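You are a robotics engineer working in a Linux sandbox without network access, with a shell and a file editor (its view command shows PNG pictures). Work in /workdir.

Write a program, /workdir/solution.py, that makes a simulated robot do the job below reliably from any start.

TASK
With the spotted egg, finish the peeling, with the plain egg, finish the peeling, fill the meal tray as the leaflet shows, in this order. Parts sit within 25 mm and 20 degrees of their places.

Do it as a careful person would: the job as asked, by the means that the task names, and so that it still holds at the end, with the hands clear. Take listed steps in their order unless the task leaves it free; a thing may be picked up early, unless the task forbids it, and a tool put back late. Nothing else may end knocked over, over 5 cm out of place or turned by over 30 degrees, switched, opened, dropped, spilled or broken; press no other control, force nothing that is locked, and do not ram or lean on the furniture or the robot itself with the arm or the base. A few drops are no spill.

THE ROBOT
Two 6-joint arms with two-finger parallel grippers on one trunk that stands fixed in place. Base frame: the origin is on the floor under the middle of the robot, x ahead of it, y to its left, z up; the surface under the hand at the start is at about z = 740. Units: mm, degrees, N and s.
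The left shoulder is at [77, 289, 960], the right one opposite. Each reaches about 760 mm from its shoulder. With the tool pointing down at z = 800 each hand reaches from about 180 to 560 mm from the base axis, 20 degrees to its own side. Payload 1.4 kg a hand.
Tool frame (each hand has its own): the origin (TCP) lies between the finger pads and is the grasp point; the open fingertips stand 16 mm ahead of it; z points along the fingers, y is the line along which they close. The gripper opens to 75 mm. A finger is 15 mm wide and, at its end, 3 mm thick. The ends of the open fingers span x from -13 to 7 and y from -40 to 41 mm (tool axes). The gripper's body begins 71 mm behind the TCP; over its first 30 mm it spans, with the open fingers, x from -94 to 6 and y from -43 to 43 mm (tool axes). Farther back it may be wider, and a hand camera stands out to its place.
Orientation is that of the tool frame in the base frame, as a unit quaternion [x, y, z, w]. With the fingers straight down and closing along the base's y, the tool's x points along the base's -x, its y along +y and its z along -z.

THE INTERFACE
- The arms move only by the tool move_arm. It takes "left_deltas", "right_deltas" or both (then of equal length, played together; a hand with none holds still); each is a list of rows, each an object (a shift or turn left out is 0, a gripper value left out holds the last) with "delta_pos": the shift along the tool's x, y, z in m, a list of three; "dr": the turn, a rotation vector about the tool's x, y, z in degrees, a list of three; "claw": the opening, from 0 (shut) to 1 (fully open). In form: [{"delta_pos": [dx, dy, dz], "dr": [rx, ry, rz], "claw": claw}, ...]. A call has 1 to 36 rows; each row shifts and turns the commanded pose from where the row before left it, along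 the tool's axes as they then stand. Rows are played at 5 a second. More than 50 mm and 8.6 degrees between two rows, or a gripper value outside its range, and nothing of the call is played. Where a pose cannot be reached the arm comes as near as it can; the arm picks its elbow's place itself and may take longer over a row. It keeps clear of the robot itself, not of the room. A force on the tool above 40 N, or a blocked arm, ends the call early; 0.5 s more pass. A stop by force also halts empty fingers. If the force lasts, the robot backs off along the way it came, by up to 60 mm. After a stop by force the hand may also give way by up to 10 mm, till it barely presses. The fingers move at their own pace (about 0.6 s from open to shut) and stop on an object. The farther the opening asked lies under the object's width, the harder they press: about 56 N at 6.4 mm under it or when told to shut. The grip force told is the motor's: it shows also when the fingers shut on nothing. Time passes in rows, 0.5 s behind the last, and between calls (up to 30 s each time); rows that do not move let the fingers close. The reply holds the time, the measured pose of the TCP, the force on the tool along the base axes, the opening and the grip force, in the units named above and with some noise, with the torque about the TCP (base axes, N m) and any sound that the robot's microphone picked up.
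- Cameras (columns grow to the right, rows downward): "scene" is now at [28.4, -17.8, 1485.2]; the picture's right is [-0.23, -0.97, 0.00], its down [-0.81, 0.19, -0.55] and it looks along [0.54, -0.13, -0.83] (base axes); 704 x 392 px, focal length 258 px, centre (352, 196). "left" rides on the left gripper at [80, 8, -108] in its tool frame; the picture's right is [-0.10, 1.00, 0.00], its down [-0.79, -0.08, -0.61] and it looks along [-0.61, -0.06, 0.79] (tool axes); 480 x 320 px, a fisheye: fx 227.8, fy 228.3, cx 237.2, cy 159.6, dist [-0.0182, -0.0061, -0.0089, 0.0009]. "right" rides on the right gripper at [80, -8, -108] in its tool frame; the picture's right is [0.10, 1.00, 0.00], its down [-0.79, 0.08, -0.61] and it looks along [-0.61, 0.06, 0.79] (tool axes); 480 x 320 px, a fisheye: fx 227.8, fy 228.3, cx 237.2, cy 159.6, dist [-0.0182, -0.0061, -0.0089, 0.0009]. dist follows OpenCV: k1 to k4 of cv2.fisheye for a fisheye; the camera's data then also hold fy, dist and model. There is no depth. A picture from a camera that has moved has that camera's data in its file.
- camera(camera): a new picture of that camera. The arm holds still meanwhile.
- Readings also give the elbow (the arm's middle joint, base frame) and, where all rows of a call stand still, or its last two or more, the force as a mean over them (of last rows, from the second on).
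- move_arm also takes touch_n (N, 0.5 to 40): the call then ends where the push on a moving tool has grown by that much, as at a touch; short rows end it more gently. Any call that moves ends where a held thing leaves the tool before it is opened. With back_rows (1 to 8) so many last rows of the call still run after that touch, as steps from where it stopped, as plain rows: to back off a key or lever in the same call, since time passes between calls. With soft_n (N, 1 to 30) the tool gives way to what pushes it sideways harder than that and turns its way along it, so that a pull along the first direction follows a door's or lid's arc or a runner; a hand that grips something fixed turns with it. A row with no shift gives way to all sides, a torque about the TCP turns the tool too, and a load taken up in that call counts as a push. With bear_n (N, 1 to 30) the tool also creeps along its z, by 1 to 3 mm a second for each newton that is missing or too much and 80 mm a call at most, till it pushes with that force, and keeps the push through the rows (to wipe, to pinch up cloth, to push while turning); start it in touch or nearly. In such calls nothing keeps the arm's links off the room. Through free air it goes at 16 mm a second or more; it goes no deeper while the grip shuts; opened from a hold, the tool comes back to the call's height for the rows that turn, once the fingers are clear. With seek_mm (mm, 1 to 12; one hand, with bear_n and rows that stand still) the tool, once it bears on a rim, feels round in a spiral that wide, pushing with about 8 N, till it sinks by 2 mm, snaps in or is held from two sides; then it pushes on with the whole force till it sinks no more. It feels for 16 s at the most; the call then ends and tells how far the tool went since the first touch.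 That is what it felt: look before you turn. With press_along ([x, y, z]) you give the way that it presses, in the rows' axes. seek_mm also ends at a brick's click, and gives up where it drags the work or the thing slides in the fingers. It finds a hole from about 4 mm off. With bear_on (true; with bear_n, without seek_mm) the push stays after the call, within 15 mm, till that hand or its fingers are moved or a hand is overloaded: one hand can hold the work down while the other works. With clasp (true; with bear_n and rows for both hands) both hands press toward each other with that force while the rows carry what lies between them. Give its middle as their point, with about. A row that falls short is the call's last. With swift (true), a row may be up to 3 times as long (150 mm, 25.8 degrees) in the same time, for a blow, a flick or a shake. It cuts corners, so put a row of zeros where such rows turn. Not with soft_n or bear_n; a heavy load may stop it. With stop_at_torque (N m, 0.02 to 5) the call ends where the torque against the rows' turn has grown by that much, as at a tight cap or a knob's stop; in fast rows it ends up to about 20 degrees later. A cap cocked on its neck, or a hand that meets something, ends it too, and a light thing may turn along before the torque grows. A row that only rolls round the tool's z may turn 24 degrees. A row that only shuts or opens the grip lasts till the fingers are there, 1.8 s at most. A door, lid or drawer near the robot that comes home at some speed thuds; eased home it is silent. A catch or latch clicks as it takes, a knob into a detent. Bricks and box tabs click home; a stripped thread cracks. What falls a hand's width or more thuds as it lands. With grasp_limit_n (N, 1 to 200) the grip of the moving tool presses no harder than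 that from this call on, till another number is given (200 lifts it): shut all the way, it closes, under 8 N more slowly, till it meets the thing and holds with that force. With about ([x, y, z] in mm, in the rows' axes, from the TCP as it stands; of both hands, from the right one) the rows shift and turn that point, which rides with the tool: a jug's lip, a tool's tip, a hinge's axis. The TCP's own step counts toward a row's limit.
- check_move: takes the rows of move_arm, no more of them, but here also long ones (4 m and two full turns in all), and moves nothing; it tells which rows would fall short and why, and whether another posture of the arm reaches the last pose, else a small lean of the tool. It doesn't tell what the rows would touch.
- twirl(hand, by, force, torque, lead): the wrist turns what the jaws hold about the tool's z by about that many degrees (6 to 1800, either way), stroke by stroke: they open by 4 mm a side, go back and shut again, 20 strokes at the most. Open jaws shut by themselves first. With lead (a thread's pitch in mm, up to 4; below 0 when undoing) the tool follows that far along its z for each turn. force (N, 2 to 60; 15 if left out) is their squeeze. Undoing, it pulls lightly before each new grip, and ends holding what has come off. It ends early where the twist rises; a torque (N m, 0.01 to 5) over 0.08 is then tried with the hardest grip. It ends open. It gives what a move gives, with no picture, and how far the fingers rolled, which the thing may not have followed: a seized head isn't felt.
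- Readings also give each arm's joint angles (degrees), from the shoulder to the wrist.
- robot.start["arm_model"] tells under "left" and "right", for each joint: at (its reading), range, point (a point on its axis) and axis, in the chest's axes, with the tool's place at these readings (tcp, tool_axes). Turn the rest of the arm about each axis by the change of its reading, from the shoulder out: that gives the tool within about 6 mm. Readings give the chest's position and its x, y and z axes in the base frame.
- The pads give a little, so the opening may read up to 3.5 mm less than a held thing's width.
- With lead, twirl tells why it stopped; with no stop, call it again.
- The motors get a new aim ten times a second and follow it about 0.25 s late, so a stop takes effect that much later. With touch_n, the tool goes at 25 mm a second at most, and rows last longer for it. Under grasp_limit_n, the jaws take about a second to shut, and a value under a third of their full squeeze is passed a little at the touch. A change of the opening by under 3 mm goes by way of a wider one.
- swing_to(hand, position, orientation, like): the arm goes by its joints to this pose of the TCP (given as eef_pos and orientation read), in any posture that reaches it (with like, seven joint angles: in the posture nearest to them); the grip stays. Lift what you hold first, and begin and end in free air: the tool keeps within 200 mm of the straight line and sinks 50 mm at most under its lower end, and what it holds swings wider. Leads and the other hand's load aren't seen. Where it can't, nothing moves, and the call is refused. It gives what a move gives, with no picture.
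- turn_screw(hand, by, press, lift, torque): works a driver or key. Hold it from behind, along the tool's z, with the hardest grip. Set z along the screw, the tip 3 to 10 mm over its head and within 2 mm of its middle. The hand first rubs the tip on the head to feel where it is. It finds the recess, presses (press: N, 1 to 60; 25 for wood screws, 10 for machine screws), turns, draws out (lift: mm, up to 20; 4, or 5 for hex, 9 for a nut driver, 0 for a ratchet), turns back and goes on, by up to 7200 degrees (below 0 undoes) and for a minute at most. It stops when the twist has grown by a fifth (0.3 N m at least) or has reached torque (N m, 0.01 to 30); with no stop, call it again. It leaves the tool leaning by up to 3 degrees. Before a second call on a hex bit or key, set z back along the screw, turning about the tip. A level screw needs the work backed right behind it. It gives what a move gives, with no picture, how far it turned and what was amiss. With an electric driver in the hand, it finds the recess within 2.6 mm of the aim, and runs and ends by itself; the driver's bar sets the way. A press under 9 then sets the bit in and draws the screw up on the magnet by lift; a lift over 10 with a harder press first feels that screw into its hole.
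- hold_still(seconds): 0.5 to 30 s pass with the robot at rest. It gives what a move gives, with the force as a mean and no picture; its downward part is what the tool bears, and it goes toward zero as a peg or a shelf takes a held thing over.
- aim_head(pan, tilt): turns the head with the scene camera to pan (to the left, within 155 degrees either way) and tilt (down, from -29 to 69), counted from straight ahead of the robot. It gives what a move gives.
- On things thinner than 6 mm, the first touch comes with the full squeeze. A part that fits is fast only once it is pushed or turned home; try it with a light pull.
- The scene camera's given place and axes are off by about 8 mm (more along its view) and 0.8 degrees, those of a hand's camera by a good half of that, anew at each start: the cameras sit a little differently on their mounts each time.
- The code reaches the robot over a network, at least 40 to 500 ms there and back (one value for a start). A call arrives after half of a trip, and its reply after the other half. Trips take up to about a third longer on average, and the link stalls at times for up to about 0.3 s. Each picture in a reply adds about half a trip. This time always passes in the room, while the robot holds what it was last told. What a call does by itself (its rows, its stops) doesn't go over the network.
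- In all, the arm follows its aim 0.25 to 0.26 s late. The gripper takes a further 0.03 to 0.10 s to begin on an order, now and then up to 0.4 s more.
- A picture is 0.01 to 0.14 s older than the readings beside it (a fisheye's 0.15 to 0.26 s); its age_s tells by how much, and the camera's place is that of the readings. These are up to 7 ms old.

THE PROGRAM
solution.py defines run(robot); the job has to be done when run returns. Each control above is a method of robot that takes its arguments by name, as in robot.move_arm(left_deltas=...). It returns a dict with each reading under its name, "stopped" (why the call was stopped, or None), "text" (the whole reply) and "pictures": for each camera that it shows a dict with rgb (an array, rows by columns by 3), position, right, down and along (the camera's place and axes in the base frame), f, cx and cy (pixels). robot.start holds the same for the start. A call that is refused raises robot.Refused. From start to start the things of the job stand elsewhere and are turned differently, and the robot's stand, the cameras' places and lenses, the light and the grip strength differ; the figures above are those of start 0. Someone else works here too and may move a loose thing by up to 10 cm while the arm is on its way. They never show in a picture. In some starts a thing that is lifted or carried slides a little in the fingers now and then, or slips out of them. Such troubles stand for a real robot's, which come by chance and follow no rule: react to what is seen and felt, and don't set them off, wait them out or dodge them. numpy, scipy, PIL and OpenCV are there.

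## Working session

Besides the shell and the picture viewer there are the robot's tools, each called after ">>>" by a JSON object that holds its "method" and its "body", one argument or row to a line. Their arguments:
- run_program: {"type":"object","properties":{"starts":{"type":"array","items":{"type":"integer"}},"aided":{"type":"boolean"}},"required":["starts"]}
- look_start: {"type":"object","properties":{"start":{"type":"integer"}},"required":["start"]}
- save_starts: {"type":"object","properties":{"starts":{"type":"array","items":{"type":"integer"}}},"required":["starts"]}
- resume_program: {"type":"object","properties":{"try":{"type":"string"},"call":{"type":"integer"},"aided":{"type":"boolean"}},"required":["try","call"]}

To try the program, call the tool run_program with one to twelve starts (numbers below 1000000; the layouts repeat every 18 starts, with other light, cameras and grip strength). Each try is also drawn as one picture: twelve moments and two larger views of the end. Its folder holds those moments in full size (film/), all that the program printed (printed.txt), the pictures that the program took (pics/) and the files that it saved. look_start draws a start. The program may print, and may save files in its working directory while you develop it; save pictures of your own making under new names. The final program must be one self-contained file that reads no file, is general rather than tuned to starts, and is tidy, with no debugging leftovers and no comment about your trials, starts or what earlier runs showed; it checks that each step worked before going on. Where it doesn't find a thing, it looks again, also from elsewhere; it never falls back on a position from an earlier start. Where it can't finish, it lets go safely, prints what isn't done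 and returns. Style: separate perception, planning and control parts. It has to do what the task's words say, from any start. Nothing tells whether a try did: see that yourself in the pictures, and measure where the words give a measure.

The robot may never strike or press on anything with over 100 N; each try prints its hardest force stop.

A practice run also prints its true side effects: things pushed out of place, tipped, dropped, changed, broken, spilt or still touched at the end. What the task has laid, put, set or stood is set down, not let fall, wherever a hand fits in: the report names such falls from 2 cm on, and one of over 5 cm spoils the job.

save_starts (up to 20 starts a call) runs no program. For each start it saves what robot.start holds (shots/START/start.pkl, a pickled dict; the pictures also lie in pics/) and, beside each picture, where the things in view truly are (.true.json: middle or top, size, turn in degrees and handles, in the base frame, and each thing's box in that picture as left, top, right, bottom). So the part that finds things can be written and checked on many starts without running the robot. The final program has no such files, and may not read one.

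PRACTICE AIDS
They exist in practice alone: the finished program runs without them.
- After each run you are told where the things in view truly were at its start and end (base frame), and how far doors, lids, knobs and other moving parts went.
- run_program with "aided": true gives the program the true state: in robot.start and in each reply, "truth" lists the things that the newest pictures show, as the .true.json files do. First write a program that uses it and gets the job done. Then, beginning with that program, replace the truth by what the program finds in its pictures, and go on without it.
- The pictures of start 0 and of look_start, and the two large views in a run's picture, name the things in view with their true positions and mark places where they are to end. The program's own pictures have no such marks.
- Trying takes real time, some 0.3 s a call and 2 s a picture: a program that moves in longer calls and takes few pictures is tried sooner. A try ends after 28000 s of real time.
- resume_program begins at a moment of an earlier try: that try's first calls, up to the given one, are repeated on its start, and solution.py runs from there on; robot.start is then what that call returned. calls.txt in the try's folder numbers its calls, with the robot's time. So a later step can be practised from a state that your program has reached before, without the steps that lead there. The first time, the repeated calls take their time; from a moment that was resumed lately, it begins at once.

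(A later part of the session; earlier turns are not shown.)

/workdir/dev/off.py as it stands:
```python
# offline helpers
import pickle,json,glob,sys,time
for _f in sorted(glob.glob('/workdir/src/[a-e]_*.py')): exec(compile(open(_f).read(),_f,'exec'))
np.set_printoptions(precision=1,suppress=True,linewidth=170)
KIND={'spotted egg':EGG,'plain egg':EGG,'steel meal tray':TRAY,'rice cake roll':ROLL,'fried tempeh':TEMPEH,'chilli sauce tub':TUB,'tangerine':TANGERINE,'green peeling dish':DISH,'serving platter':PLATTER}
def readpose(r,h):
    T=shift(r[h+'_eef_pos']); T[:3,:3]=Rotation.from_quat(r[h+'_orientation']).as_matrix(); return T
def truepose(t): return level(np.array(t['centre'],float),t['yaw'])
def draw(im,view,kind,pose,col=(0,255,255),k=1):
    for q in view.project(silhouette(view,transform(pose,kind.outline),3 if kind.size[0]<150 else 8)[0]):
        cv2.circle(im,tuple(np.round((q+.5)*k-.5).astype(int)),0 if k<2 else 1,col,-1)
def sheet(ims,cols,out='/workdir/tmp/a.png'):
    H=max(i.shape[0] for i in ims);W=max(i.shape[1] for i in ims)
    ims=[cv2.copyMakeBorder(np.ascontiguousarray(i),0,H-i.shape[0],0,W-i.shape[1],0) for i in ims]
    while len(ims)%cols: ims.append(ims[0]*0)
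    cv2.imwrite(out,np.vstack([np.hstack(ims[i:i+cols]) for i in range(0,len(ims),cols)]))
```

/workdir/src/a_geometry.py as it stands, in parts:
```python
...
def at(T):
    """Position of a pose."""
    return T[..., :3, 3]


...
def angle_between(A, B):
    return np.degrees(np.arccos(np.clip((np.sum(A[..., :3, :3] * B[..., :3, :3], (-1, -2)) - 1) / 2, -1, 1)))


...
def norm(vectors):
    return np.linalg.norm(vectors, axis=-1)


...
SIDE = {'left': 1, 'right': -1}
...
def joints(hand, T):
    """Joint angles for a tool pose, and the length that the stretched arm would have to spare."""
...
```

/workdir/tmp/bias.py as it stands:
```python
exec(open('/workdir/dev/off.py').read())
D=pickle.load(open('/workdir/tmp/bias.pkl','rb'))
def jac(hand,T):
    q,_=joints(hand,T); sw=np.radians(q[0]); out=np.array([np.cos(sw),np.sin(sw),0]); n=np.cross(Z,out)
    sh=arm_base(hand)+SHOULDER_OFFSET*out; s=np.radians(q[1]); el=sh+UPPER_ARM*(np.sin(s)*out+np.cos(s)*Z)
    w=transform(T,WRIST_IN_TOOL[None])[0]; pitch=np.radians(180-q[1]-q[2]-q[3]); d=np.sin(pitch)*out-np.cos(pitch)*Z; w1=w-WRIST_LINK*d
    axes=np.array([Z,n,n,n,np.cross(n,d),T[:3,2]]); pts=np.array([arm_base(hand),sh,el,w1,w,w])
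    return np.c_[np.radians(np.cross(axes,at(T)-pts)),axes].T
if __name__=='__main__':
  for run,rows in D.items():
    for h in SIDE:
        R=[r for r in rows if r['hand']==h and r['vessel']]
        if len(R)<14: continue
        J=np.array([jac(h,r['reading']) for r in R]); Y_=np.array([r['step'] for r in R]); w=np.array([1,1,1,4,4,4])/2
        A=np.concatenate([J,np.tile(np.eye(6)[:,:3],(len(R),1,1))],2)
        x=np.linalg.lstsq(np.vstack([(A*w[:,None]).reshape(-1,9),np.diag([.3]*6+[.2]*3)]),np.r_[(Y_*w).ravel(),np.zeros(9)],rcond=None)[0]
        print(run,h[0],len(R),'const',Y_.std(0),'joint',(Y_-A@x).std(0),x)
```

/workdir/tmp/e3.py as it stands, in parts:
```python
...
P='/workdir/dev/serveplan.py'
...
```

```bash
cd /workdir; cat > tmp/bias2.py <<'E'
exec(open('/workdir/tmp/bias.py').read().split("if __name__")[0])
def run_model(sq,sc,sr,drift,verbose=False):
    E0=[];E1=[]
    for run,rows in D.items():
        for h in SIDE:
            R=[r for r in rows if r['hand']==h]
            x=np.zeros(15); P=np.diag(np.r_[sq,sc,sr]**2); last=None; lastT=None
            for r in R:
                H=np.c_[jac(h,r['reading']),np.eye(6)[:,:3],np.eye(6)][2:5]; y=r['step'][2:5]
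                if lastT is not None:
                    mv=norm(at(lastT)-at(r['reading']))/300+angle_between(lastT,r['reading'])/60
                    k=np.exp(-drift*(mv+.05)); F=np.diag(np.r_[np.ones(9),np.full(6,k)]); x=F@x; P=F@P@F+np.diag(np.r_[np.zeros(9),(1-k*k)*sr**2])
                    if r['vessel'] and mv>.5:
                        E0.append(y-last); E1.append(y-H@x)
                        if verbose and (abs(E0[-1][0])>6 or abs(E1[-1][0])>6): print(run,h[0],r['i'],E0[-1],E1[-1],r['held'])
                if not r['vessel']: H,y2=H[:1],y[:1]; N=np.eye(1)*9
                else: y2=y; N=np.diag([1.,.3,.3])**2
                K=P@H.T@np.linalg.inv(H@P@H.T+N); x=x+K@(y2-H@x); P=P-K@H@P; last=y; lastT=r['reading']
    return np.sqrt(np.mean(np.square(E0),0)),np.sqrt(np.mean(np.square(E1),0)),len(E0)
np.set_printoptions(precision=2)
for sq in ([.4,.5,1,1.5,.7,2],[.4,1,1,1,1,2],[.4,.3,.5,2,1,2]):
  for sr in ([1,1,1,.3,.3,.3],[2,2,2,.6,.6,.6]):
    for d in (.3,1): print(sq,sr,d,*run_model(np.array(sq),np.full(3,4.),np.array(sr),d))
run_model(np.array([.4,.5,1,1.5,.7,2]),np.full(3,4.),np.array([2,2,2,.6,.6,.6]),.3,True)
for r in D['025_start17']: print(r['i'],r['hand'][0],r['vessel'],r['step'],joints(r['hand'],r['reading'])[0])
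E
python tmp/bias2.py
```

```text
[0.4, 0.5, 1, 1.5, 0.7, 2] [1, 1, 1, 0.3, 0.3, 0.3] 0.3 [3.06 1.14 1.  ] [2.09 0.7  0.63] 425
[0.4, 0.5, 1, 1.5, 0.7, 2] [1, 1, 1, 0.3, 0.3, 0.3] 1 [3.06 1.14 1.  ] [2.12 0.71 0.62] 425
[0.4, 0.5, 1, 1.5, 0.7, 2] [2, 2, 2, 0.6, 0.6, 0.6] 0.3 [3.06 1.14 1.  ] [2.09 0.69 0.62] 425
[0.4, 0.5, 1, 1.5, 0.7, 2] [2, 2, 2, 0.6, 0.6, 0.6] 1 [3.06 1.14 1.  ] [2.1  0.7  0.61] 425
[0.4, 1, 1, 1, 1, 2] [1, 1, 1, 0.3, 0.3, 0.3] 0.3 [3.06 1.14 1.  ] [2.11 0.7  0.63] 425
[0.4, 1, 1, 1, 1, 2] [1, 1, 1, 0.3, 0.3, 0.3] 1 [3.06 1.14 1.  ] [2.14 0.71 0.62] 425
[0.4, 1, 1, 1, 1, 2] [2, 2, 2, 0.6, 0.6, 0.6] 0.3 [3.06 1.14 1.  ] [2.11 0.7  0.62] 425
[0.4, 1, 1, 1, 1, 2] [2, 2, 2, 0.6, 0.6, 0.6] 1 [3.06 1.14 1.  ] [2.12 0.7  0.61] 425
[0.4, 0.3, 0.5, 2, 1, 2] [1, 1, 1, 0.3, 0.3, 0.3] 0.3 [3.06 1.14 1.  ] [2.09 0.7  0.63] 425
[0.4, 0.3, 0.5, 2, 1, 2] [1, 1, 1, 0.3, 0.3, 0.3] 1 [3.06 1.14 1.  ] [2.12 0.71 0.62] 425
[0.4, 0.3, 0.5, 2, 1, 2] [2, 2, 2, 0.6, 0.6, 0.6] 0.3 [3.06 1.14 1.  ] [2.1  0.7  0.62] 425
[0.4, 0.3, 0.5, 2, 1, 2] [2, 2, 2, 0.6, 0.6, 0.6] 1 [3.06 1.14 1.  ] [2.1  0.7  0.61] 425
020_start5 l 12 [-6.93  1.39 -1.87] [-3.63  1.21  2.07] spotted egg
023_start0 r 50 [6.2  0.41 0.31] [1.46 0.83 0.11] None
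023_start0 r 52 [1.2  0.26 0.35] [-7.03  0.69 -0.58] None
023_start0 r 55 [-6.07  1.39  1.66] [-0.02  0.6   0.95] None
023_start0 r 66 [-2.61 -1.39 -1.51] [-8.91  2.16 -1.84] None
023_start0 r 70 [-6.41  0.76  0.58] [-1.   -0.48  0.62] plain egg
023_start0 r 119 [-6.71  3.08 -0.21] [-0.26  1.73  0.22] None
023_start0 r 120 [ 7.9  -1.65  0.21] [2.21 0.91 0.14] None
023_start0 r 122 [ 6.59 -0.66  0.31] [1.86 1.48 0.23] None
023_start0 r 131 [ 6.2  -0.01  2.1 ] [1.77 0.52 0.21] None
023_start0 r 152 [-7.53  0.05 -0.33] [-0.83 -0.07 -0.06] None
023_start0 r 178 [-6.08  3.41 -0.31] [0.65 1.6  0.21] None
023_start0 r 179 [ 6.75 -1.57  0.15] [1.35 0.57 0.08] None
023_start0 r 180 [-6.63  1.56 -0.63] [-0.27  0.67 -0.03] None
023_start0 r 181 [ 6.84 -1.71  0.63] [ 1.   -0.03  0.14] None
023_start0 r 182 [-6.89  2.13 -0.21] [-0.42  0.76  0.13] None
023_start0 r 184 [ 6.7  -1.37  0.61] [0.79 0.01 0.08] None
023_start0 r 186 [-8.77  2.04 -0.92] [-0.41  0.85  0.04] None
023_start0 r 187 [ 2.21  0.64 -0.42] [-6.8   2.12 -1.62] None
023_start0 r 189 [-6.08  1.96 -0.27] [0.41 0.58 0.29] None
023_start13 l 25 [6.97 0.15 0.17] [ 1.72 -0.32  0.5 ] plain egg
023_start13 l 28 [-6.02 -0.13 -0.33] [-1.67  0.34 -0.38] plain egg
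023_start13 r 44 [-7.12 -1.76 -0.87] [-7.48 -1.83 -0.76] plain egg
023_start14 r 64 [-2.61  2.3   0.55] [-6.02  0.9  -0.1 ] None
023_start8 l 25 [ 8.49 -0.33  2.31] [ 2.49 -0.64  1.08] plain egg
023_start8 l 28 [-8.08  0.33 -0.55] [-0.41  0.18  0.97] plain egg
023_start8 r 71 [-7.05  0.73  2.2 ] [-5.49 -0.69  1.2 ] None
023_start8 r 77 [-7.42  1.8  -0.69] [-7.6   0.35 -0.3 ] tempeh
023_start8 r 81 [-7.31 -0.68  2.24] [-3.66 -0.17  1.5 ] tempeh
024_start8 l 69 [-2.23 -1.03  1.58] [-6.52  0.24  0.38] None
024_start8 l 73 [-9.87 -0.95 -2.55] [-4.07 -1.22 -3.78] None
024_start8 r 33 [-6.61  0.04  0.26] [-4.38 -1.35 -0.08] None
024_start8 r 57 [-8.82 -1.57  1.25] [-3.48 -1.04  1.03] tempeh
024_start8 r 59 [ 6.84  1.12 -2.61] [ 3.15 -0.05 -1.31] None
024_start8 r 64 [-7.19 -1.87  0.23] [-3.79 -1.11  0.26] tub
024_start8 r 66 [ 8.67  2.35 -1.37] [ 3.15  0.33 -0.63] None
025_start17 r 7 [ 0.35 -0.07  0.7 ] [6.11 0.57 0.1 ] None
025_start17 r 16 [-11.46  -0.67   1.01] [-3.17 -0.24 -0.34] None
025_start8 r 8 [-6.88 -0.09  0.13] [-3.9  -0.41 -0.34] second roll
0 r True [-0.69  5.77  2.37  1.97 -3.44 -2.94] [27.14 47.63 60.64 56.93  0.1  -0.03]
1 r True [-0.49 -0.32  4.22 -1.68 -4.97 -2.5 ] [-15.76  59.42  52.87  62.62 -10.95 -17.63]
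2 r True [-1.81 -1.71  3.72 -2.22 -4.88 -2.53] [-16.44  66.76  44.64  65.66  -7.48 -23.07]
3 r True [-5.78  9.89  1.28 -1.06 -4.16 -1.78] [ 38.78  60.96  53.28  52.79  -2.62 -50.38]
4 r True [-5.37  5.84  0.67  2.67 -2.98 -2.73] [ 39.1   60.86  48.24  58.29  -6.48 -53.  ]
5 r False [-0.02 -1.    2.5   2.74 -2.91  0.  ] [17.06 69.67 45.43 16.77  2.19 85.98]
6 r False [-7.04 -3.72 14.64  2.74 -2.91  0.  ] [14.61 64.02 64.12  1.69  4.79 84.52]
7 r True [-9.13  3.43 14.99  2.67 -2.22 -1.72] [ 24.44  64.56  61.05   7.89   8.46 -67.67]
8 r False [-19.55  -8.84  18.37   2.7   -2.17  -0.02] [ 21.9   73.4   48.16  11.87  10.15 -61.24]
9 r False [-17.26  -9.57  19.23   2.7   -2.17  -0.02] [ 23.9   67.87  55.13  14.5   -0.16 -67.55]
10 r False [-21.57  -9.87  18.93   2.7   -2.17  -0.02] [ 20.54  68.71  62.27  -3.61  17.43 -70.  ]
11 r False [-14.53  -7.26  15.36   2.7   -2.17  -0.02] [ 18.98  75.13  53.35  -3.47  17.21 -70.04]
12 r True [ 4.34  2.14 11.49  2.05 -4.15 -1.87] [  4.9   38.78 120.3  -27.16 -14.95 -42.98]
13 r True [-3.09  1.21 10.52  2.21 -4.86 -1.89] [  8.06  39.15 112.55 -13.72 -23.1  -36.32]
14 r True [-5.57  0.97 11.73  2.19 -4.84 -1.84] [  6.41  35.68 108.37  -8.09 -17.48 -32.17]
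15 l True [-5.7  -7.35  9.22 -3.81 -3.13 -0.2 ] [-35.96  53.8   53.69  47.6    0.29   0.12]
16 r True [-1.56  6.57  0.27  1.52 -3.83 -3.23] [29.61 53.08 54.65 64.81  0.89 -0.3 ]
17 l True [-4.04 -9.55  7.57 -4.58 -3.42 -0.06] [-38.94  47.59  66.71  45.38   1.31   0.12]
```

```bash
cd /workdir; for s in 13 2 10; do echo == $s; grep -vE "plan cpu[0-9.]* None|relay cpu|l29 t0\) gap9" runs/025_start$s/trace.txt | awk '/SERVED second/{p=1} p{print}' | cut -c1-170; done
```

```text
== 13
 87 t164 SERVED second roll [-2.8  1.9  0.6]
 87 t164 plan cpu0.2 3.9 l[687, 33, 781](r681 c-89 l0 t52) -> l[665, 77, 781](r644 c-92 l0 t52) gap0
 91 t183 look#13 l[689, 35, 839](r682 c-90 l0 t52) bias [-1.8 -0.9  0.2] tub(1,-3,0;0) cpu0.2
 94 t186 look#14 l[707, 29, 839](r701 c-90 l0 t52) bias [-2.2 -0.9  0.2] tub(3,1,0;0) cpu0.1
 99 t198 drew [-37.   33.6   0. ] [-0.3  0.1 -4.4] [-33.2  32.3  -5.3]
101 t199 look#15 l[674, 70, 819](r655 c-92 l-1 t53) bias [-1.2 -0.9  0.2] tub(2,0,0;0) cpu0.1
101 t199 DRAWN tub True [695.5  40.3 754.5] -1.4967947360518787e-05
101 t199 plan cpu0.3 1.9 l[700, 38, 781](r691 c-89 l0 t52) -> l[677, 82, 781](r654 c-92 l0 t52) gap0
104 t205 look#16 l[701, 42, 839](r691 c-90 l0 t52) bias [-1.7 -0.9  0.2] tub(1,-3,0;0) cpu0.1
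109 t217 drew [-23.1  44.4   0. ] [ 0.6 -0.5 -3.5] [-20.5  41.9  -5.1]
111 t218 look#17 l[677, 77, 825](r655 c-93 l0 t55) bias [-0.6 -0.9  0.2] tub(3,-1,0;0) cpu0.1
111 t218 DRAWN tub True [691.7  45.7 754.5] -4.946262887799772e-05
111 t218 plan cpu0.2 1.9 l[697, 44, 781](r686 c-89 l0 t52) -> l[673, 88, 781](r648 c-92 l0 t52) gap0
114 t224 look#18 l[699, 44, 839](r688 c-90 l0 t52) bias [-1.4 -0.9  0.2] tub(1,-3,0;0) cpu0.1
119 t236 drew [-23.4  44.2   0. ] [ 1.8 -0.5 -3.6] [-20.6  39.9  -4.9]
121 t237 look#19 l[672, 82, 820](r649 c-92 l0 t55) bias [-0.8 -0.9  0.2] tub(2,-2,0;0) cpu0.1
121 t237 DRAWN tub True [688.   49.9 754.5] -3.665085586516336e-05
121 t237 plan cpu0.2 2.0 l[693, 48, 781](r681 c-89 l0 t52) -> l[669, 92, 781](r643 c-92 l0 t52) gap0
124 t243 look#20 l[693, 49, 839](r681 c-90 l0 t52) bias [-1.7 -0.9  0.2] tub(1,-3,0;0) cpu0.2
128 t254 drew [-23.6  44.1   0. ] [ 1.5 -0.7 -3.8] [-20.5  40.6  -5.4]
130 t255 look#21 l[670, 87, 820](r645 c-92 l0 t54) bias [-0.9 -0.9  0.2] tub(2,-2,0;0) cpu0.1
130 t255 DRAWN tub True [684.5  55.  754.5] -5.449301380637044e-06
130 t255 plan cpu0.3 2.3 l[690, 53, 781](r676 c-89 l0 t52) -> l[666, 97, 781](r638 c-92 l0 t52) gap0
133 t262 look#22 l[690, 52, 839](r677 c-90 l0 t52) bias [-1.5 -0.9  0.2] tub(1,-3,0;0) cpu0.2
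137 t272 drew [-23.8  43.9   0. ] [ 1.4  0.1 -3.4] [-19.8  42.3  -5.4]
139 t273 look#23 l[669, 94, 823](r642 c-92 l0 t55) bias [-0.4 -0.9  0.2] tub(2,-1,0;0) cpu0.2
139 t273 DRAWN tub True [681.2  62.4 754.5] 2.0844366913284613e-06
139 t273 plan cpu0.2 2.9 l[686, 60, 781](r670 c-90 l0 t52) -> l[662, 104, 781](r632 c-92 l0 t52) gap0
142 t280 look#24 l[687, 60, 838](r671 c-89 l0 t52) bias [-1.4 -0.9  0.2] tub(1,-2,0;0) cpu0.1
146 t291 drew [-24.1  43.8   0. ] [ 1.1 -1.7 -3.7] [-20.3  38.9  -5.1]
148 t292 look#25 l[663, 98, 822](r635 c-93 l-1 t54) bias [-0.6 -0.9  0.2] tub(2,-2,0;0) cpu0.1
148 t292 DRAWN tub True [678.4  65.6 754.5] -3.5068325569181346e-05
148 t292 plan cpu0.3 3.5 l[683, 64, 781](r666 c-89 l0 t52) -> l[665, 97, 781](r638 c-92 l0 t52) gap0
151 t298 look#26 l[684, 63, 840](r667 c-90 l0 t52) bias [-1.4 -0.9  0.2] tub(1,-3,0;0) cpu0.2
155 t308 drew [-18.5  33.2   0. ] [ 1.5 -0.8 -4. ] [-14.7  29.1  -4.5]
157 t310 look#27 l[665, 93, 819](r639 c-92 l0 t54) bias [-0.9 -0.9  0.2] tub(2,-2,0;0) cpu0.1
157 t310 DRAWN tub True [676.9  68.4 754.5] -2.5775554791588266e-05
157 t310 plan cpu0.3 8.8 l[670, 70, 769](r651 c5 l41 t0) -> l[559, -8, 773](r586 c-46 l41 t0) gap9
160 t317 look#28 l[669, 68, 827](r651 c5 l40 t0) bias [ 0.6 -0.9  0.2] tub(0,-0,0;0) cpu0.3
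164 t322 look#29 l[669, 72, 801](r650 c5 l41 t0) bias [ 1.5 -0.9  0.2] tub(2,-1,0;0) cpu0.1
165 t325 down l[671, 71, 772](r651 c5 l41 t0) miss [ 0.7 -0.   2.6 -0.1 -0.4 -0. ]
170 t332 grip 15 l[669, 72, 768](r650 c5 l40 t0) opening 46.7 force 14.9
172 t338    >> ['stopped in row 16 (left hand): the held thing left the tool; the commanded pose is now the measured one']
172 t338 SETBACK the left arm stopped: stopped in row 16 (left hand): the held thing left the tool; the commanded pose is now the measured one
178 t348 let go 10.1
180 t349 look#30 l[558, -5, 876](r584 c-45 l40 t0) bias [-0.2 -0.7  0.2] tray(1,-25,0;-0) tub(0,-1,0;0) cpu0.9
180 t349 plan cpu0.5 5.2 r[582, -1, 774](r601 c-29 l34 t0) -> r[569, -42, 774](r570 c48 l35 t0) gap9
184 t365 look#31 r[582, 0, 835](r602 c-29 l34 t0) bias [-3.7 -3.1  0.5] tray(-3,9,0;-2) tub(-4,5,0;0) cpu0.9
184 t365 SETBACK no way to get at the tub
187 t370 let go 84.7
187 t370 plan cpu0.5 9.4 r[584, 4, 785](r605 c-90 l0 t52) -> r[561, -9, 785](r579 c-90 l0 t52) gap0
190 t382 look#32 r[583, 5, 834](r605 c-89 l0 t51) bias [-6.7 -3.1  0.5] tub(-1,2,0;0) cpu0.2
195 t393 drew [-37.4  -6.5   0. ] [ 3.7  1.5 -1.6] [-28.   -7.1  -1. ]
197 t394 look#33 r[559, -7, 830](r578 c-91 l0 t55) bias [-7.2 -3.1  0.5] tub(-1,2,0;0) cpu0.2
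197 t394 DRAWN tub True [558.1  -9.8 758. ] -6.534504191984313e-06
197 t394 SERVED tub [-7.9 -6.  92.5]
198 t401 end pics 35 cpu 63
== 2
 85 t159 SERVED second roll [-4.5  0.5  4. ]
 85 t159 plan cpu1.1 1.7 r[759, -305, 768](r698 c30 l17 t0) -> r[525, -72, 771](r518 c-30 l17 t0) gap9
 85 t159 plan cpu0.1 10.2 r[767, -303, 781](r707 c-89 l0 t52) -> r[754, -281, 781](r694 c-91 l0 t52) gap0
 89 t175 look#13 r[765, -304, 840](r705 c-89 l0 t51) bias [ 0.5 -1.1 -1. ] tub(1,1,0;0) cpu0.1
 96 t187 drew [-4.3 25.6  0. ] [-1.9 -1.5 -2.1] [-3.2 21.9 -2.1]
 98 t188 look#14 r[752, -282, 833](r692 c-91 l0 t54) bias [ 0.2 -1.1 -1. ] tub(2,2,0;0) cpu0.1
 98 t188 DRAWN tub True [ 748.  -291.2  754.5] 0.03693728686822958
 98 t188 plan cpu1.2 1.7 r[748, -295, 768](r688 c89 l16 t0) -> r[525, -72, 771](r518 c-30 l17 t0) gap9
 98 t188 plan cpu0.2 11.4 r[753, -291, 781](r693 c-89 l0 t52) -> r[751, -276, 781](r691 c-91 l0 t52) gap0
101 t193 look#15 r[755, -288, 844](r694 c-90 l0 t52) bias [ 0.5 -1.1 -1. ] tub(1,-1,0;0) cpu0.1
108 t204 drew [-2.7 14.7  0. ] [-1.2 -0.5 -2.4] [-1.1  8.3 -2. ]
110 t205 look#16 r[750, -286, 831](r690 c-91 l0 t55) bias [ 0.3 -1.1 -1. ] tub(2,-1,0;0) cpu0.1
110 t205 DRAWN tub True [ 747.2 -288.7  754.5] 0.036958176471643504
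110 t205 plan cpu1.1 1.7 r[746, -285, 768](r686 c-76 l17 t0) -> r[525, -72, 771](r518 c-30 l17 t0) gap9
110 t205 plan cpu0.2 11.7 r[752, -289, 780](r692 c-89 l0 t56) -> r[749, -274, 780](r689 c-91 l0 t56) gap0
113 t210 look#17 r[750, -287, 832](r690 c-90 l0 t55) bias [ 0.2 -1.1 -1. ] tub(2,-1,0;0) cpu0.1
119 t220 drew [-2.8 14.7  0. ] [-0.  -1.2 -3.1] [ 0.4  8.6 -2.3]
121 t221 look#18 r[749, -281, 822](r689 c-91 l0 t58) bias [ 0.5 -1.1 -1. ] tub(2,0,0;0) cpu0.1
121 t221 DRAWN tub True [ 745.6 -281.7  754.5] 0.037061893031427214
121 t221 plan cpu1.3 1.7 r[746, -285, 768](r685 c88 l17 t0) -> r[525, -72, 771](r518 c-30 l17 t0) gap9
121 t221 DRAWN tub False [ 745.6 -281.7  754.5] 0.037061893031427214
121 t221 SETBACK the tub leaves no way to go on
124 t229 let go 10.8
127 t235 look#19 r[658, -285, 846](r598 c0 l39 t1) bias [ 2.2  0.4 -1. ] plat(1,-1,0;1) tub(2,2,0;0) cpu0.5
127 t235 plan cpu0.9 1.7 r[748, -277, 768](r688 c-121 l17 t0) -> r[525, -72, 771](r518 c-30 l17 t0) gap9
127 t235 plan cpu0.2 14.3 r[751, -280, 781](r691 c90 l0 t-52) -> r[749, -295, 781](r689 c91 l0 t-52) gap0
130 t245 look#20 r[751, -279, 839](r691 c89 l0 t-52) bias [ 1.1  0.4 -1. ] tub(3,-4,0;0) cpu0.1
134 t253 drew [ -2.3 -14.8   0. ] [ 3.1  1.3 -1.1] [ 4.  -9.  -0.8]
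136 t254 look#21 r[755, -296, 825](r694 c91 l0 t-55) bias [ 0.7  0.4 -1. ] tub(3,-3,0;0) cpu0.1
136 t254 DRAWN tub True [ 748.3 -294.1  754.5] 0.037061725710300114
136 t254 plan cpu1.2 1.7 r[745, -294, 768](r684 c0 l17 t0) -> r[525, -72, 771](r518 c-30 l17 t0) gap9
136 t254 plan cpu0.2 10.9 r[753, -294, 780](r693 c89 l0 t-56) -> r[750, -279, 780](r690 c88 l0 t-56) gap0
139 t260 look#22 r[754, -295, 834](r694 c90 l0 t-56) bias [ 0.7  0.4 -1. ] tub(3,-1,0;0) cpu0.1
144 t269 drew [-2.8 14.7  0. ] [ 2.3  0.6 -1.5] [ 0.5  9.9 -1.6]
146 t270 look#23 r[752, -282, 825](r692 c89 l0 t-58) bias [ 0.7  0.4 -1. ] tub(3,-2,0;0) cpu0.1
146 t270 DRAWN tub True [ 746.9 -285.   754.5] 0.037059120256869534
146 t270 plan cpu1.1 1.7 r[749, -282, 768](r689 c-121 l17 t0) -> r[525, -72, 771](r518 c-30 l17 t0) gap9
146 t270 plan cpu0.2 11.4 r[752, -285, 780](r691 c90 l0 t-56) -> r[749, -300, 780](r689 c91 l0 t-56) gap0
149 t275 look#24 r[749, -283, 828](r689 c89 l0 t-55) bias [ 0.9  0.4 -1. ] tub(3,-4,0;0) cpu0.1
156 t286 drew [ -2.3 -14.8   0. ] [ 1.5  1.2 -1.7] [ 2.1 -8.8 -1.6]
158 t287 look#25 r[751, -297, 821](r691 c91 l0 t-58) bias [ 0.8  0.4 -1. ] tub(3,-3,0;0) cpu0.1
158 t287 DRAWN tub True [ 747.  -293.1  754.5] 0.037028193353290544
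158 t287 plan cpu1.1 1.7 r[743, -293, 768](r683 c0 l17 t0) -> r[525, -72, 771](r518 c-30 l17 t0) gap9
158 t287 plan cpu0.2 11.4 r[752, -293, 780](r691 c90 l0 t-56) -> r[749, -278, 780](r689 c88 l0 t-56) gap0
161 t292 look#26 r[750, -295, 829](r689 c90 l0 t-55) bias [ 0.9  0.4 -1. ] tub(3,-1,0;0) cpu0.1
167 t303 drew [-2.8 14.7  0. ] [ 2.3  1.1 -1.3] [ 0.7  7.  -1.8]
169 t304 look#27 r[751, -284, 820](r690 c89 l-1 t-57) bias [ 0.7  0.4 -1. ] tub(4,-2,0;0) cpu0.1
169 t304 DRAWN tub True [ 746.5 -288.8  754.5] 0.037073827665712406
169 t304 plan cpu1.0 1.7 r[745, -292, 768](r684 c59 l17 t0) -> r[525, -72, 771](r518 c-30 l17 t0) gap9
169 t304 plan cpu0.2 11.5 r[751, -289, 780](r691 c90 l0 t-56) -> r[748, -274, 780](r688 c88 l0 t-56) gap0
172 t309 look#28 r[751, -287, 831](r690 c90 l0 t-55) bias [ 0.6  0.4 -1. ] tub(3,-4,0;0) cpu0.1
177 t318 drew [-2.8 14.7  0. ] [ 2.3 -0.1 -1.3] [ 0.2  7.7 -2. ]
179 t319 look#29 r[749, -285, 822](r689 c89 l0 t-58) bias [ 0.8  0.4 -1. ] tub(3,-3,0;0) cpu0.1
179 t319 DRAWN tub True [ 746.4 -285.   754.5] 0.0370774112653532
179 t319 plan cpu1.1 1.7 r[750, -285, 768](r690 c178 l17 t0) -> r[525, -72, 771](r518 c-30 l17 t0) gap9
179 t319 plan cpu0.2 11.5 r[751, -285, 780](r691 c90 l0 t-56) -> r[749, -300, 780](r688 c91 l0 t-56) gap0
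182 t324 look#30 r[750, -284, 829](r689 c89 l0 t-55) bias [ 0.7  0.4 -1. ] tub(4,-4,0;0) cpu0.1
187 t334 drew [ -2.3 -14.8   0. ] [ 3.4  0.2 -1.9] [  3.4 -12.8  -1.1]
189 t334 look#31 r[755, -300, 827](r695 c92 l0 t-59) bias [ 0.9  0.4 -1. ] tub(4,-4,0;0) cpu0.1
189 t334 DRAWN tub True [ 746.9 -296.7  754.5] 0.03708298610716934
189 t334 plan cpu1.0 1.7 r[743, -297, 768](r683 c0 l17 t0) -> r[525, -72, 771](r518 c-30 l17 t0) gap9
189 t334 plan cpu0.2 11.5 r[751, -297, 780](r691 c89 l0 t-60) -> r[748, -282, 780](r688 c88 l0 t-60) gap0
192 t340 look#32 r[751, -298, 831](r691 c90 l0 t-59) bias [ 0.8  0.4 -1. ] tub(3,-1,0;0) cpu0.1
197 t349 drew [-2.7 14.7  0. ] [ 1.8  0.4 -1.7] [-0.2 10.6 -1.7]
199 t350 look#33 r[750, -284, 826](r690 c88 l0 t-63) bias [ 0.9  0.4 -1. ] tub(4,-2,0;0) cpu0.1
199 t350 DRAWN tub True [ 745.5 -287.6  754.5] 0.036984024373600786
199 t350 plan cpu1.2 1.7 r[743, -285, 768](r683 c-46 l17 t0) -> r[525, -72, 771](r518 c-30 l17 t0) gap9
199 t350 plan cpu0.2 12.0 r[750, -288, 780](r689 c90 l0 t-60) -> r[747, -302, 780](r687 c91 l0 t-60) gap0
202 t355 look#34 r[748, -286, 827](r688 c89 l0 t-59) bias [ 0.8  0.4 -1. ] tub(4,-4,0;0) cpu0.1
207 t364 drew [-2.8 14.7  0. ] [ 1.1  0.2 -1.4] [-0.6 10.2 -1.3]
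209 t365 look#35 r[748, -280, 826](r688 c89 l0 t-62) bias [ 0.9  0.4 -1. ] tub(4,-2,0;0) cpu0.1
209 t365 DRAWN tub True [ 744.6 -281.3  754.5] 0.0370425445815647
209 t365 plan cpu1.1 1.7 r[745, -285, 768](r684 c88 l17 t0) -> r[525, -72, 771](r518 c-30 l17 t0) gap9
209 t365 plan cpu0.2 12.2 r[749, -281, 780](r688 c89 l0 t-60) -> r[747, -296, 780](r686 c91 l0 t-60) gap0
212 t370 look#36 r[747, -280, 828](r687 c89 l0 t-59) bias [ 0.9  0.4 -1. ] tub(3,-4,0;0) cpu0.1
212 t370 SETBACK no way to get at the tub
215 t375 let go 10.9
215 t375 plan cpu0.8 1.7 r[748, -282, 768](r687 c-166 l17 t0) -> r[525, -72, 771](r518 c-30 l16 t0) gap9
215 t375 DRAWN tub False [ 744.2 -282.5  754.5] 0.03703006233739364
215 t375 SERVED tub [ 215.4 -210.3 -176. ]
215 t375 SETBACK the tub leaves no way to go on
218 t380 let go 85.0
221 t387 look#37 r[656, -284, 844](r596 c0 l39 t0) bias [ 2.2  0.5 -0.9] plat(1,-2,0;1) tub(2,-1,0;0) cpu0.2
222 t392 end pics 39 cpu 77
== 10
 56 t92 SERVED second roll [  -1.     1.  -178.5]
 56 t92 plan cpu0.5 2.0 r[624, -90, 763](r602 c-78 l0 t0) -> r[369, -130, 766](r352 c52 l-1 t0) gap9
 56 t92 plan cpu0.5 3.4 l[630, -94, 773](r693 c-89 l0 t43) -> l[602, -54, 773](r646 c-91 l0 t43) gap0
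 60 t109 look#9 l[633, -93, 833](r694 c-89 l0 t44) bias [-2.4  1.3  0.1] temp(2,-9,0;-1) cpu0.2
 67 t120 drew [-41.4  28.    0. ] [ 2.3 -2.1  2.7] [-41.3  29.5 -10.4]
 69 t121 look#10 l[599, -51, 816](r643 c-90 l0 t45) bias [-2.1  1.3  0.1] temp(3,-11,0;-1) cpu0.1
 69 t121 DRAWN tempeh True [645.6 -97.2 749.5] 116.61384459934754
 69 t121 plan cpu0.6 2.0 r[646, -98, 763](r619 c97 l-1 t0) -> r[369, -130, 766](r352 c52 l0 t0) gap9
 69 t121 plan cpu0.5 2.9 l[638, -82, 773](r692 c-89 l0 t43) -> l[597, -54, 773](r642 c-90 l0 t43) gap0
 72 t126 look#11 l[639, -81, 832](r693 c-89 l0 t44) bias [-1.2  1.3  0.1] temp(2,-8,0;-1) cpu0.1
 76 t134 drew [-41.5  27.9   0. ] [ 5.4 -4.2  3.2] [-40.6  29.7 -12.8]
 78 t135 look#12 l[602, -51, 805](r645 c-90 l0 t45) bias [-2.1  1.3  0.1] temp(4,-11,0;-1) cpu0.1
 78 t135 DRAWN tempeh True [651.7 -98.9 749.5] 116.76936068712777
 78 t135 plan cpu0.5 2.0 r[652, -100, 763](r625 c98 l-1 t0) -> r[369, -130, 766](r352 c52 l0 t0) gap9
 78 t135 plan cpu0.8 3.0 r[657, -97, 771](r630 c-89 l0 t52) -> r[619, -64, 771](r606 c-94 l0 t52) gap0
 82 t152 look#13 r[656, -97, 832](r629 c-89 l0 t51) bias [-0.4  0.7  0.1] temp(5,6,0;0) cpu0.3
 85 t154 look#14 r[658, -80, 830](r637 c-90 l0 t52) bias [0.2 0.7 0.1] temp(6,6,0;-0) cpu0.2
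 89 t164 drew [-38.4  32.    0. ] [4.2 1.2 0.4] [-28.   29.4   0.5]
 91 t164 look#15 r[629, -52, 817](r620 c-94 l0 t56) bias [-1.2  0.7  0.1] temp(5,6,0;0) cpu0.3
 91 t164 DRAWN tempeh True [617.8 -56.8 749.5] 117.22166979714201
 91 t164 plan cpu0.5 2.0 r[618, -58, 763](r608 c93 l-1 t0) -> r[369, -130, 766](r352 c52 l0 t0) gap9
 91 t164 plan cpu0.6 2.5 r[624, -54, 773](r615 c-89 l0 t43) -> r[603, -22, 773](r609 c-93 l0 t43) gap0
 94 t170 look#16 r[622, -53, 825](r614 c-90 l0 t43) bias [0.1 0.7 0.1] temp(6,4,0;0) cpu0.1
 99 t180 drew [-27.5  41.8   0. ] [5.6 1.6 0. ] [-15.   39.9   0.4]
101 t181 look#17 r[611, -17, 819](r619 c-94 l0 t48) bias [-0.1  0.7  0.1] temp(5,6,0;0) cpu0.3
101 t181 DRAWN tempeh True [596.1 -22.3 749.5] 117.47599309228339
101 t181 plan cpu0.3 8.7 l[588, -7, 763](r611 c-32 l34 t0) -> l[372, -112, 766](r517 c-46 l34 t0) gap4
105 t195 look#18 l[591, -7, 823](r612 c-31 l34 t0) bias [0.1 1.  0.9] tray(-1,1,0;-2) temp(0,-9,0;-2) cpu0.6
109 t199 look#19 l[583, -22, 793](r614 c-33 l34 t0) bias [-0.4  1.1  1. ] tray(-1,0,0;-2) temp(1,-10,0;-2) cpu0.3
112 t202 down l[586, -24, 763](r618 c-33 l35 t0) miss [ 1.1 -1.4  0.7 -0.1 -0.5 -0.2]
114 t205 grip 15 l[586, -24, 761](r617 c-32 l35 t0) opening 43.8 force 12.9
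118 t211 look#20 l[368, -111, 802](r513 c-47 l33 t0) bias [-6.3  1.9  0.5] tray(-0,-7,0;-2) held temp(-3,-10,-1;-2) [ 0.1  0.2 -3.4 -0.3  1.1 -0.2] cpu0.3
122 t216 down l[367, -126, 761](r524 c-48 l36 t0) miss [-1.  -0.2  1.7  0.1  0.1 -0.2]
125 t221 let go 59.3
127 t222 look#21 l[367, -127, 821](r525 c-47 l36 t0) bias [-6.9  1.9  0.4] tray(1,-6,0;-2) temp(-4,-14,0;-2) cpu1.2
127 t222 SERVED tempeh [ -3.5  -6.2 178.9]
128 t230 end pics 23 cpu 33
```

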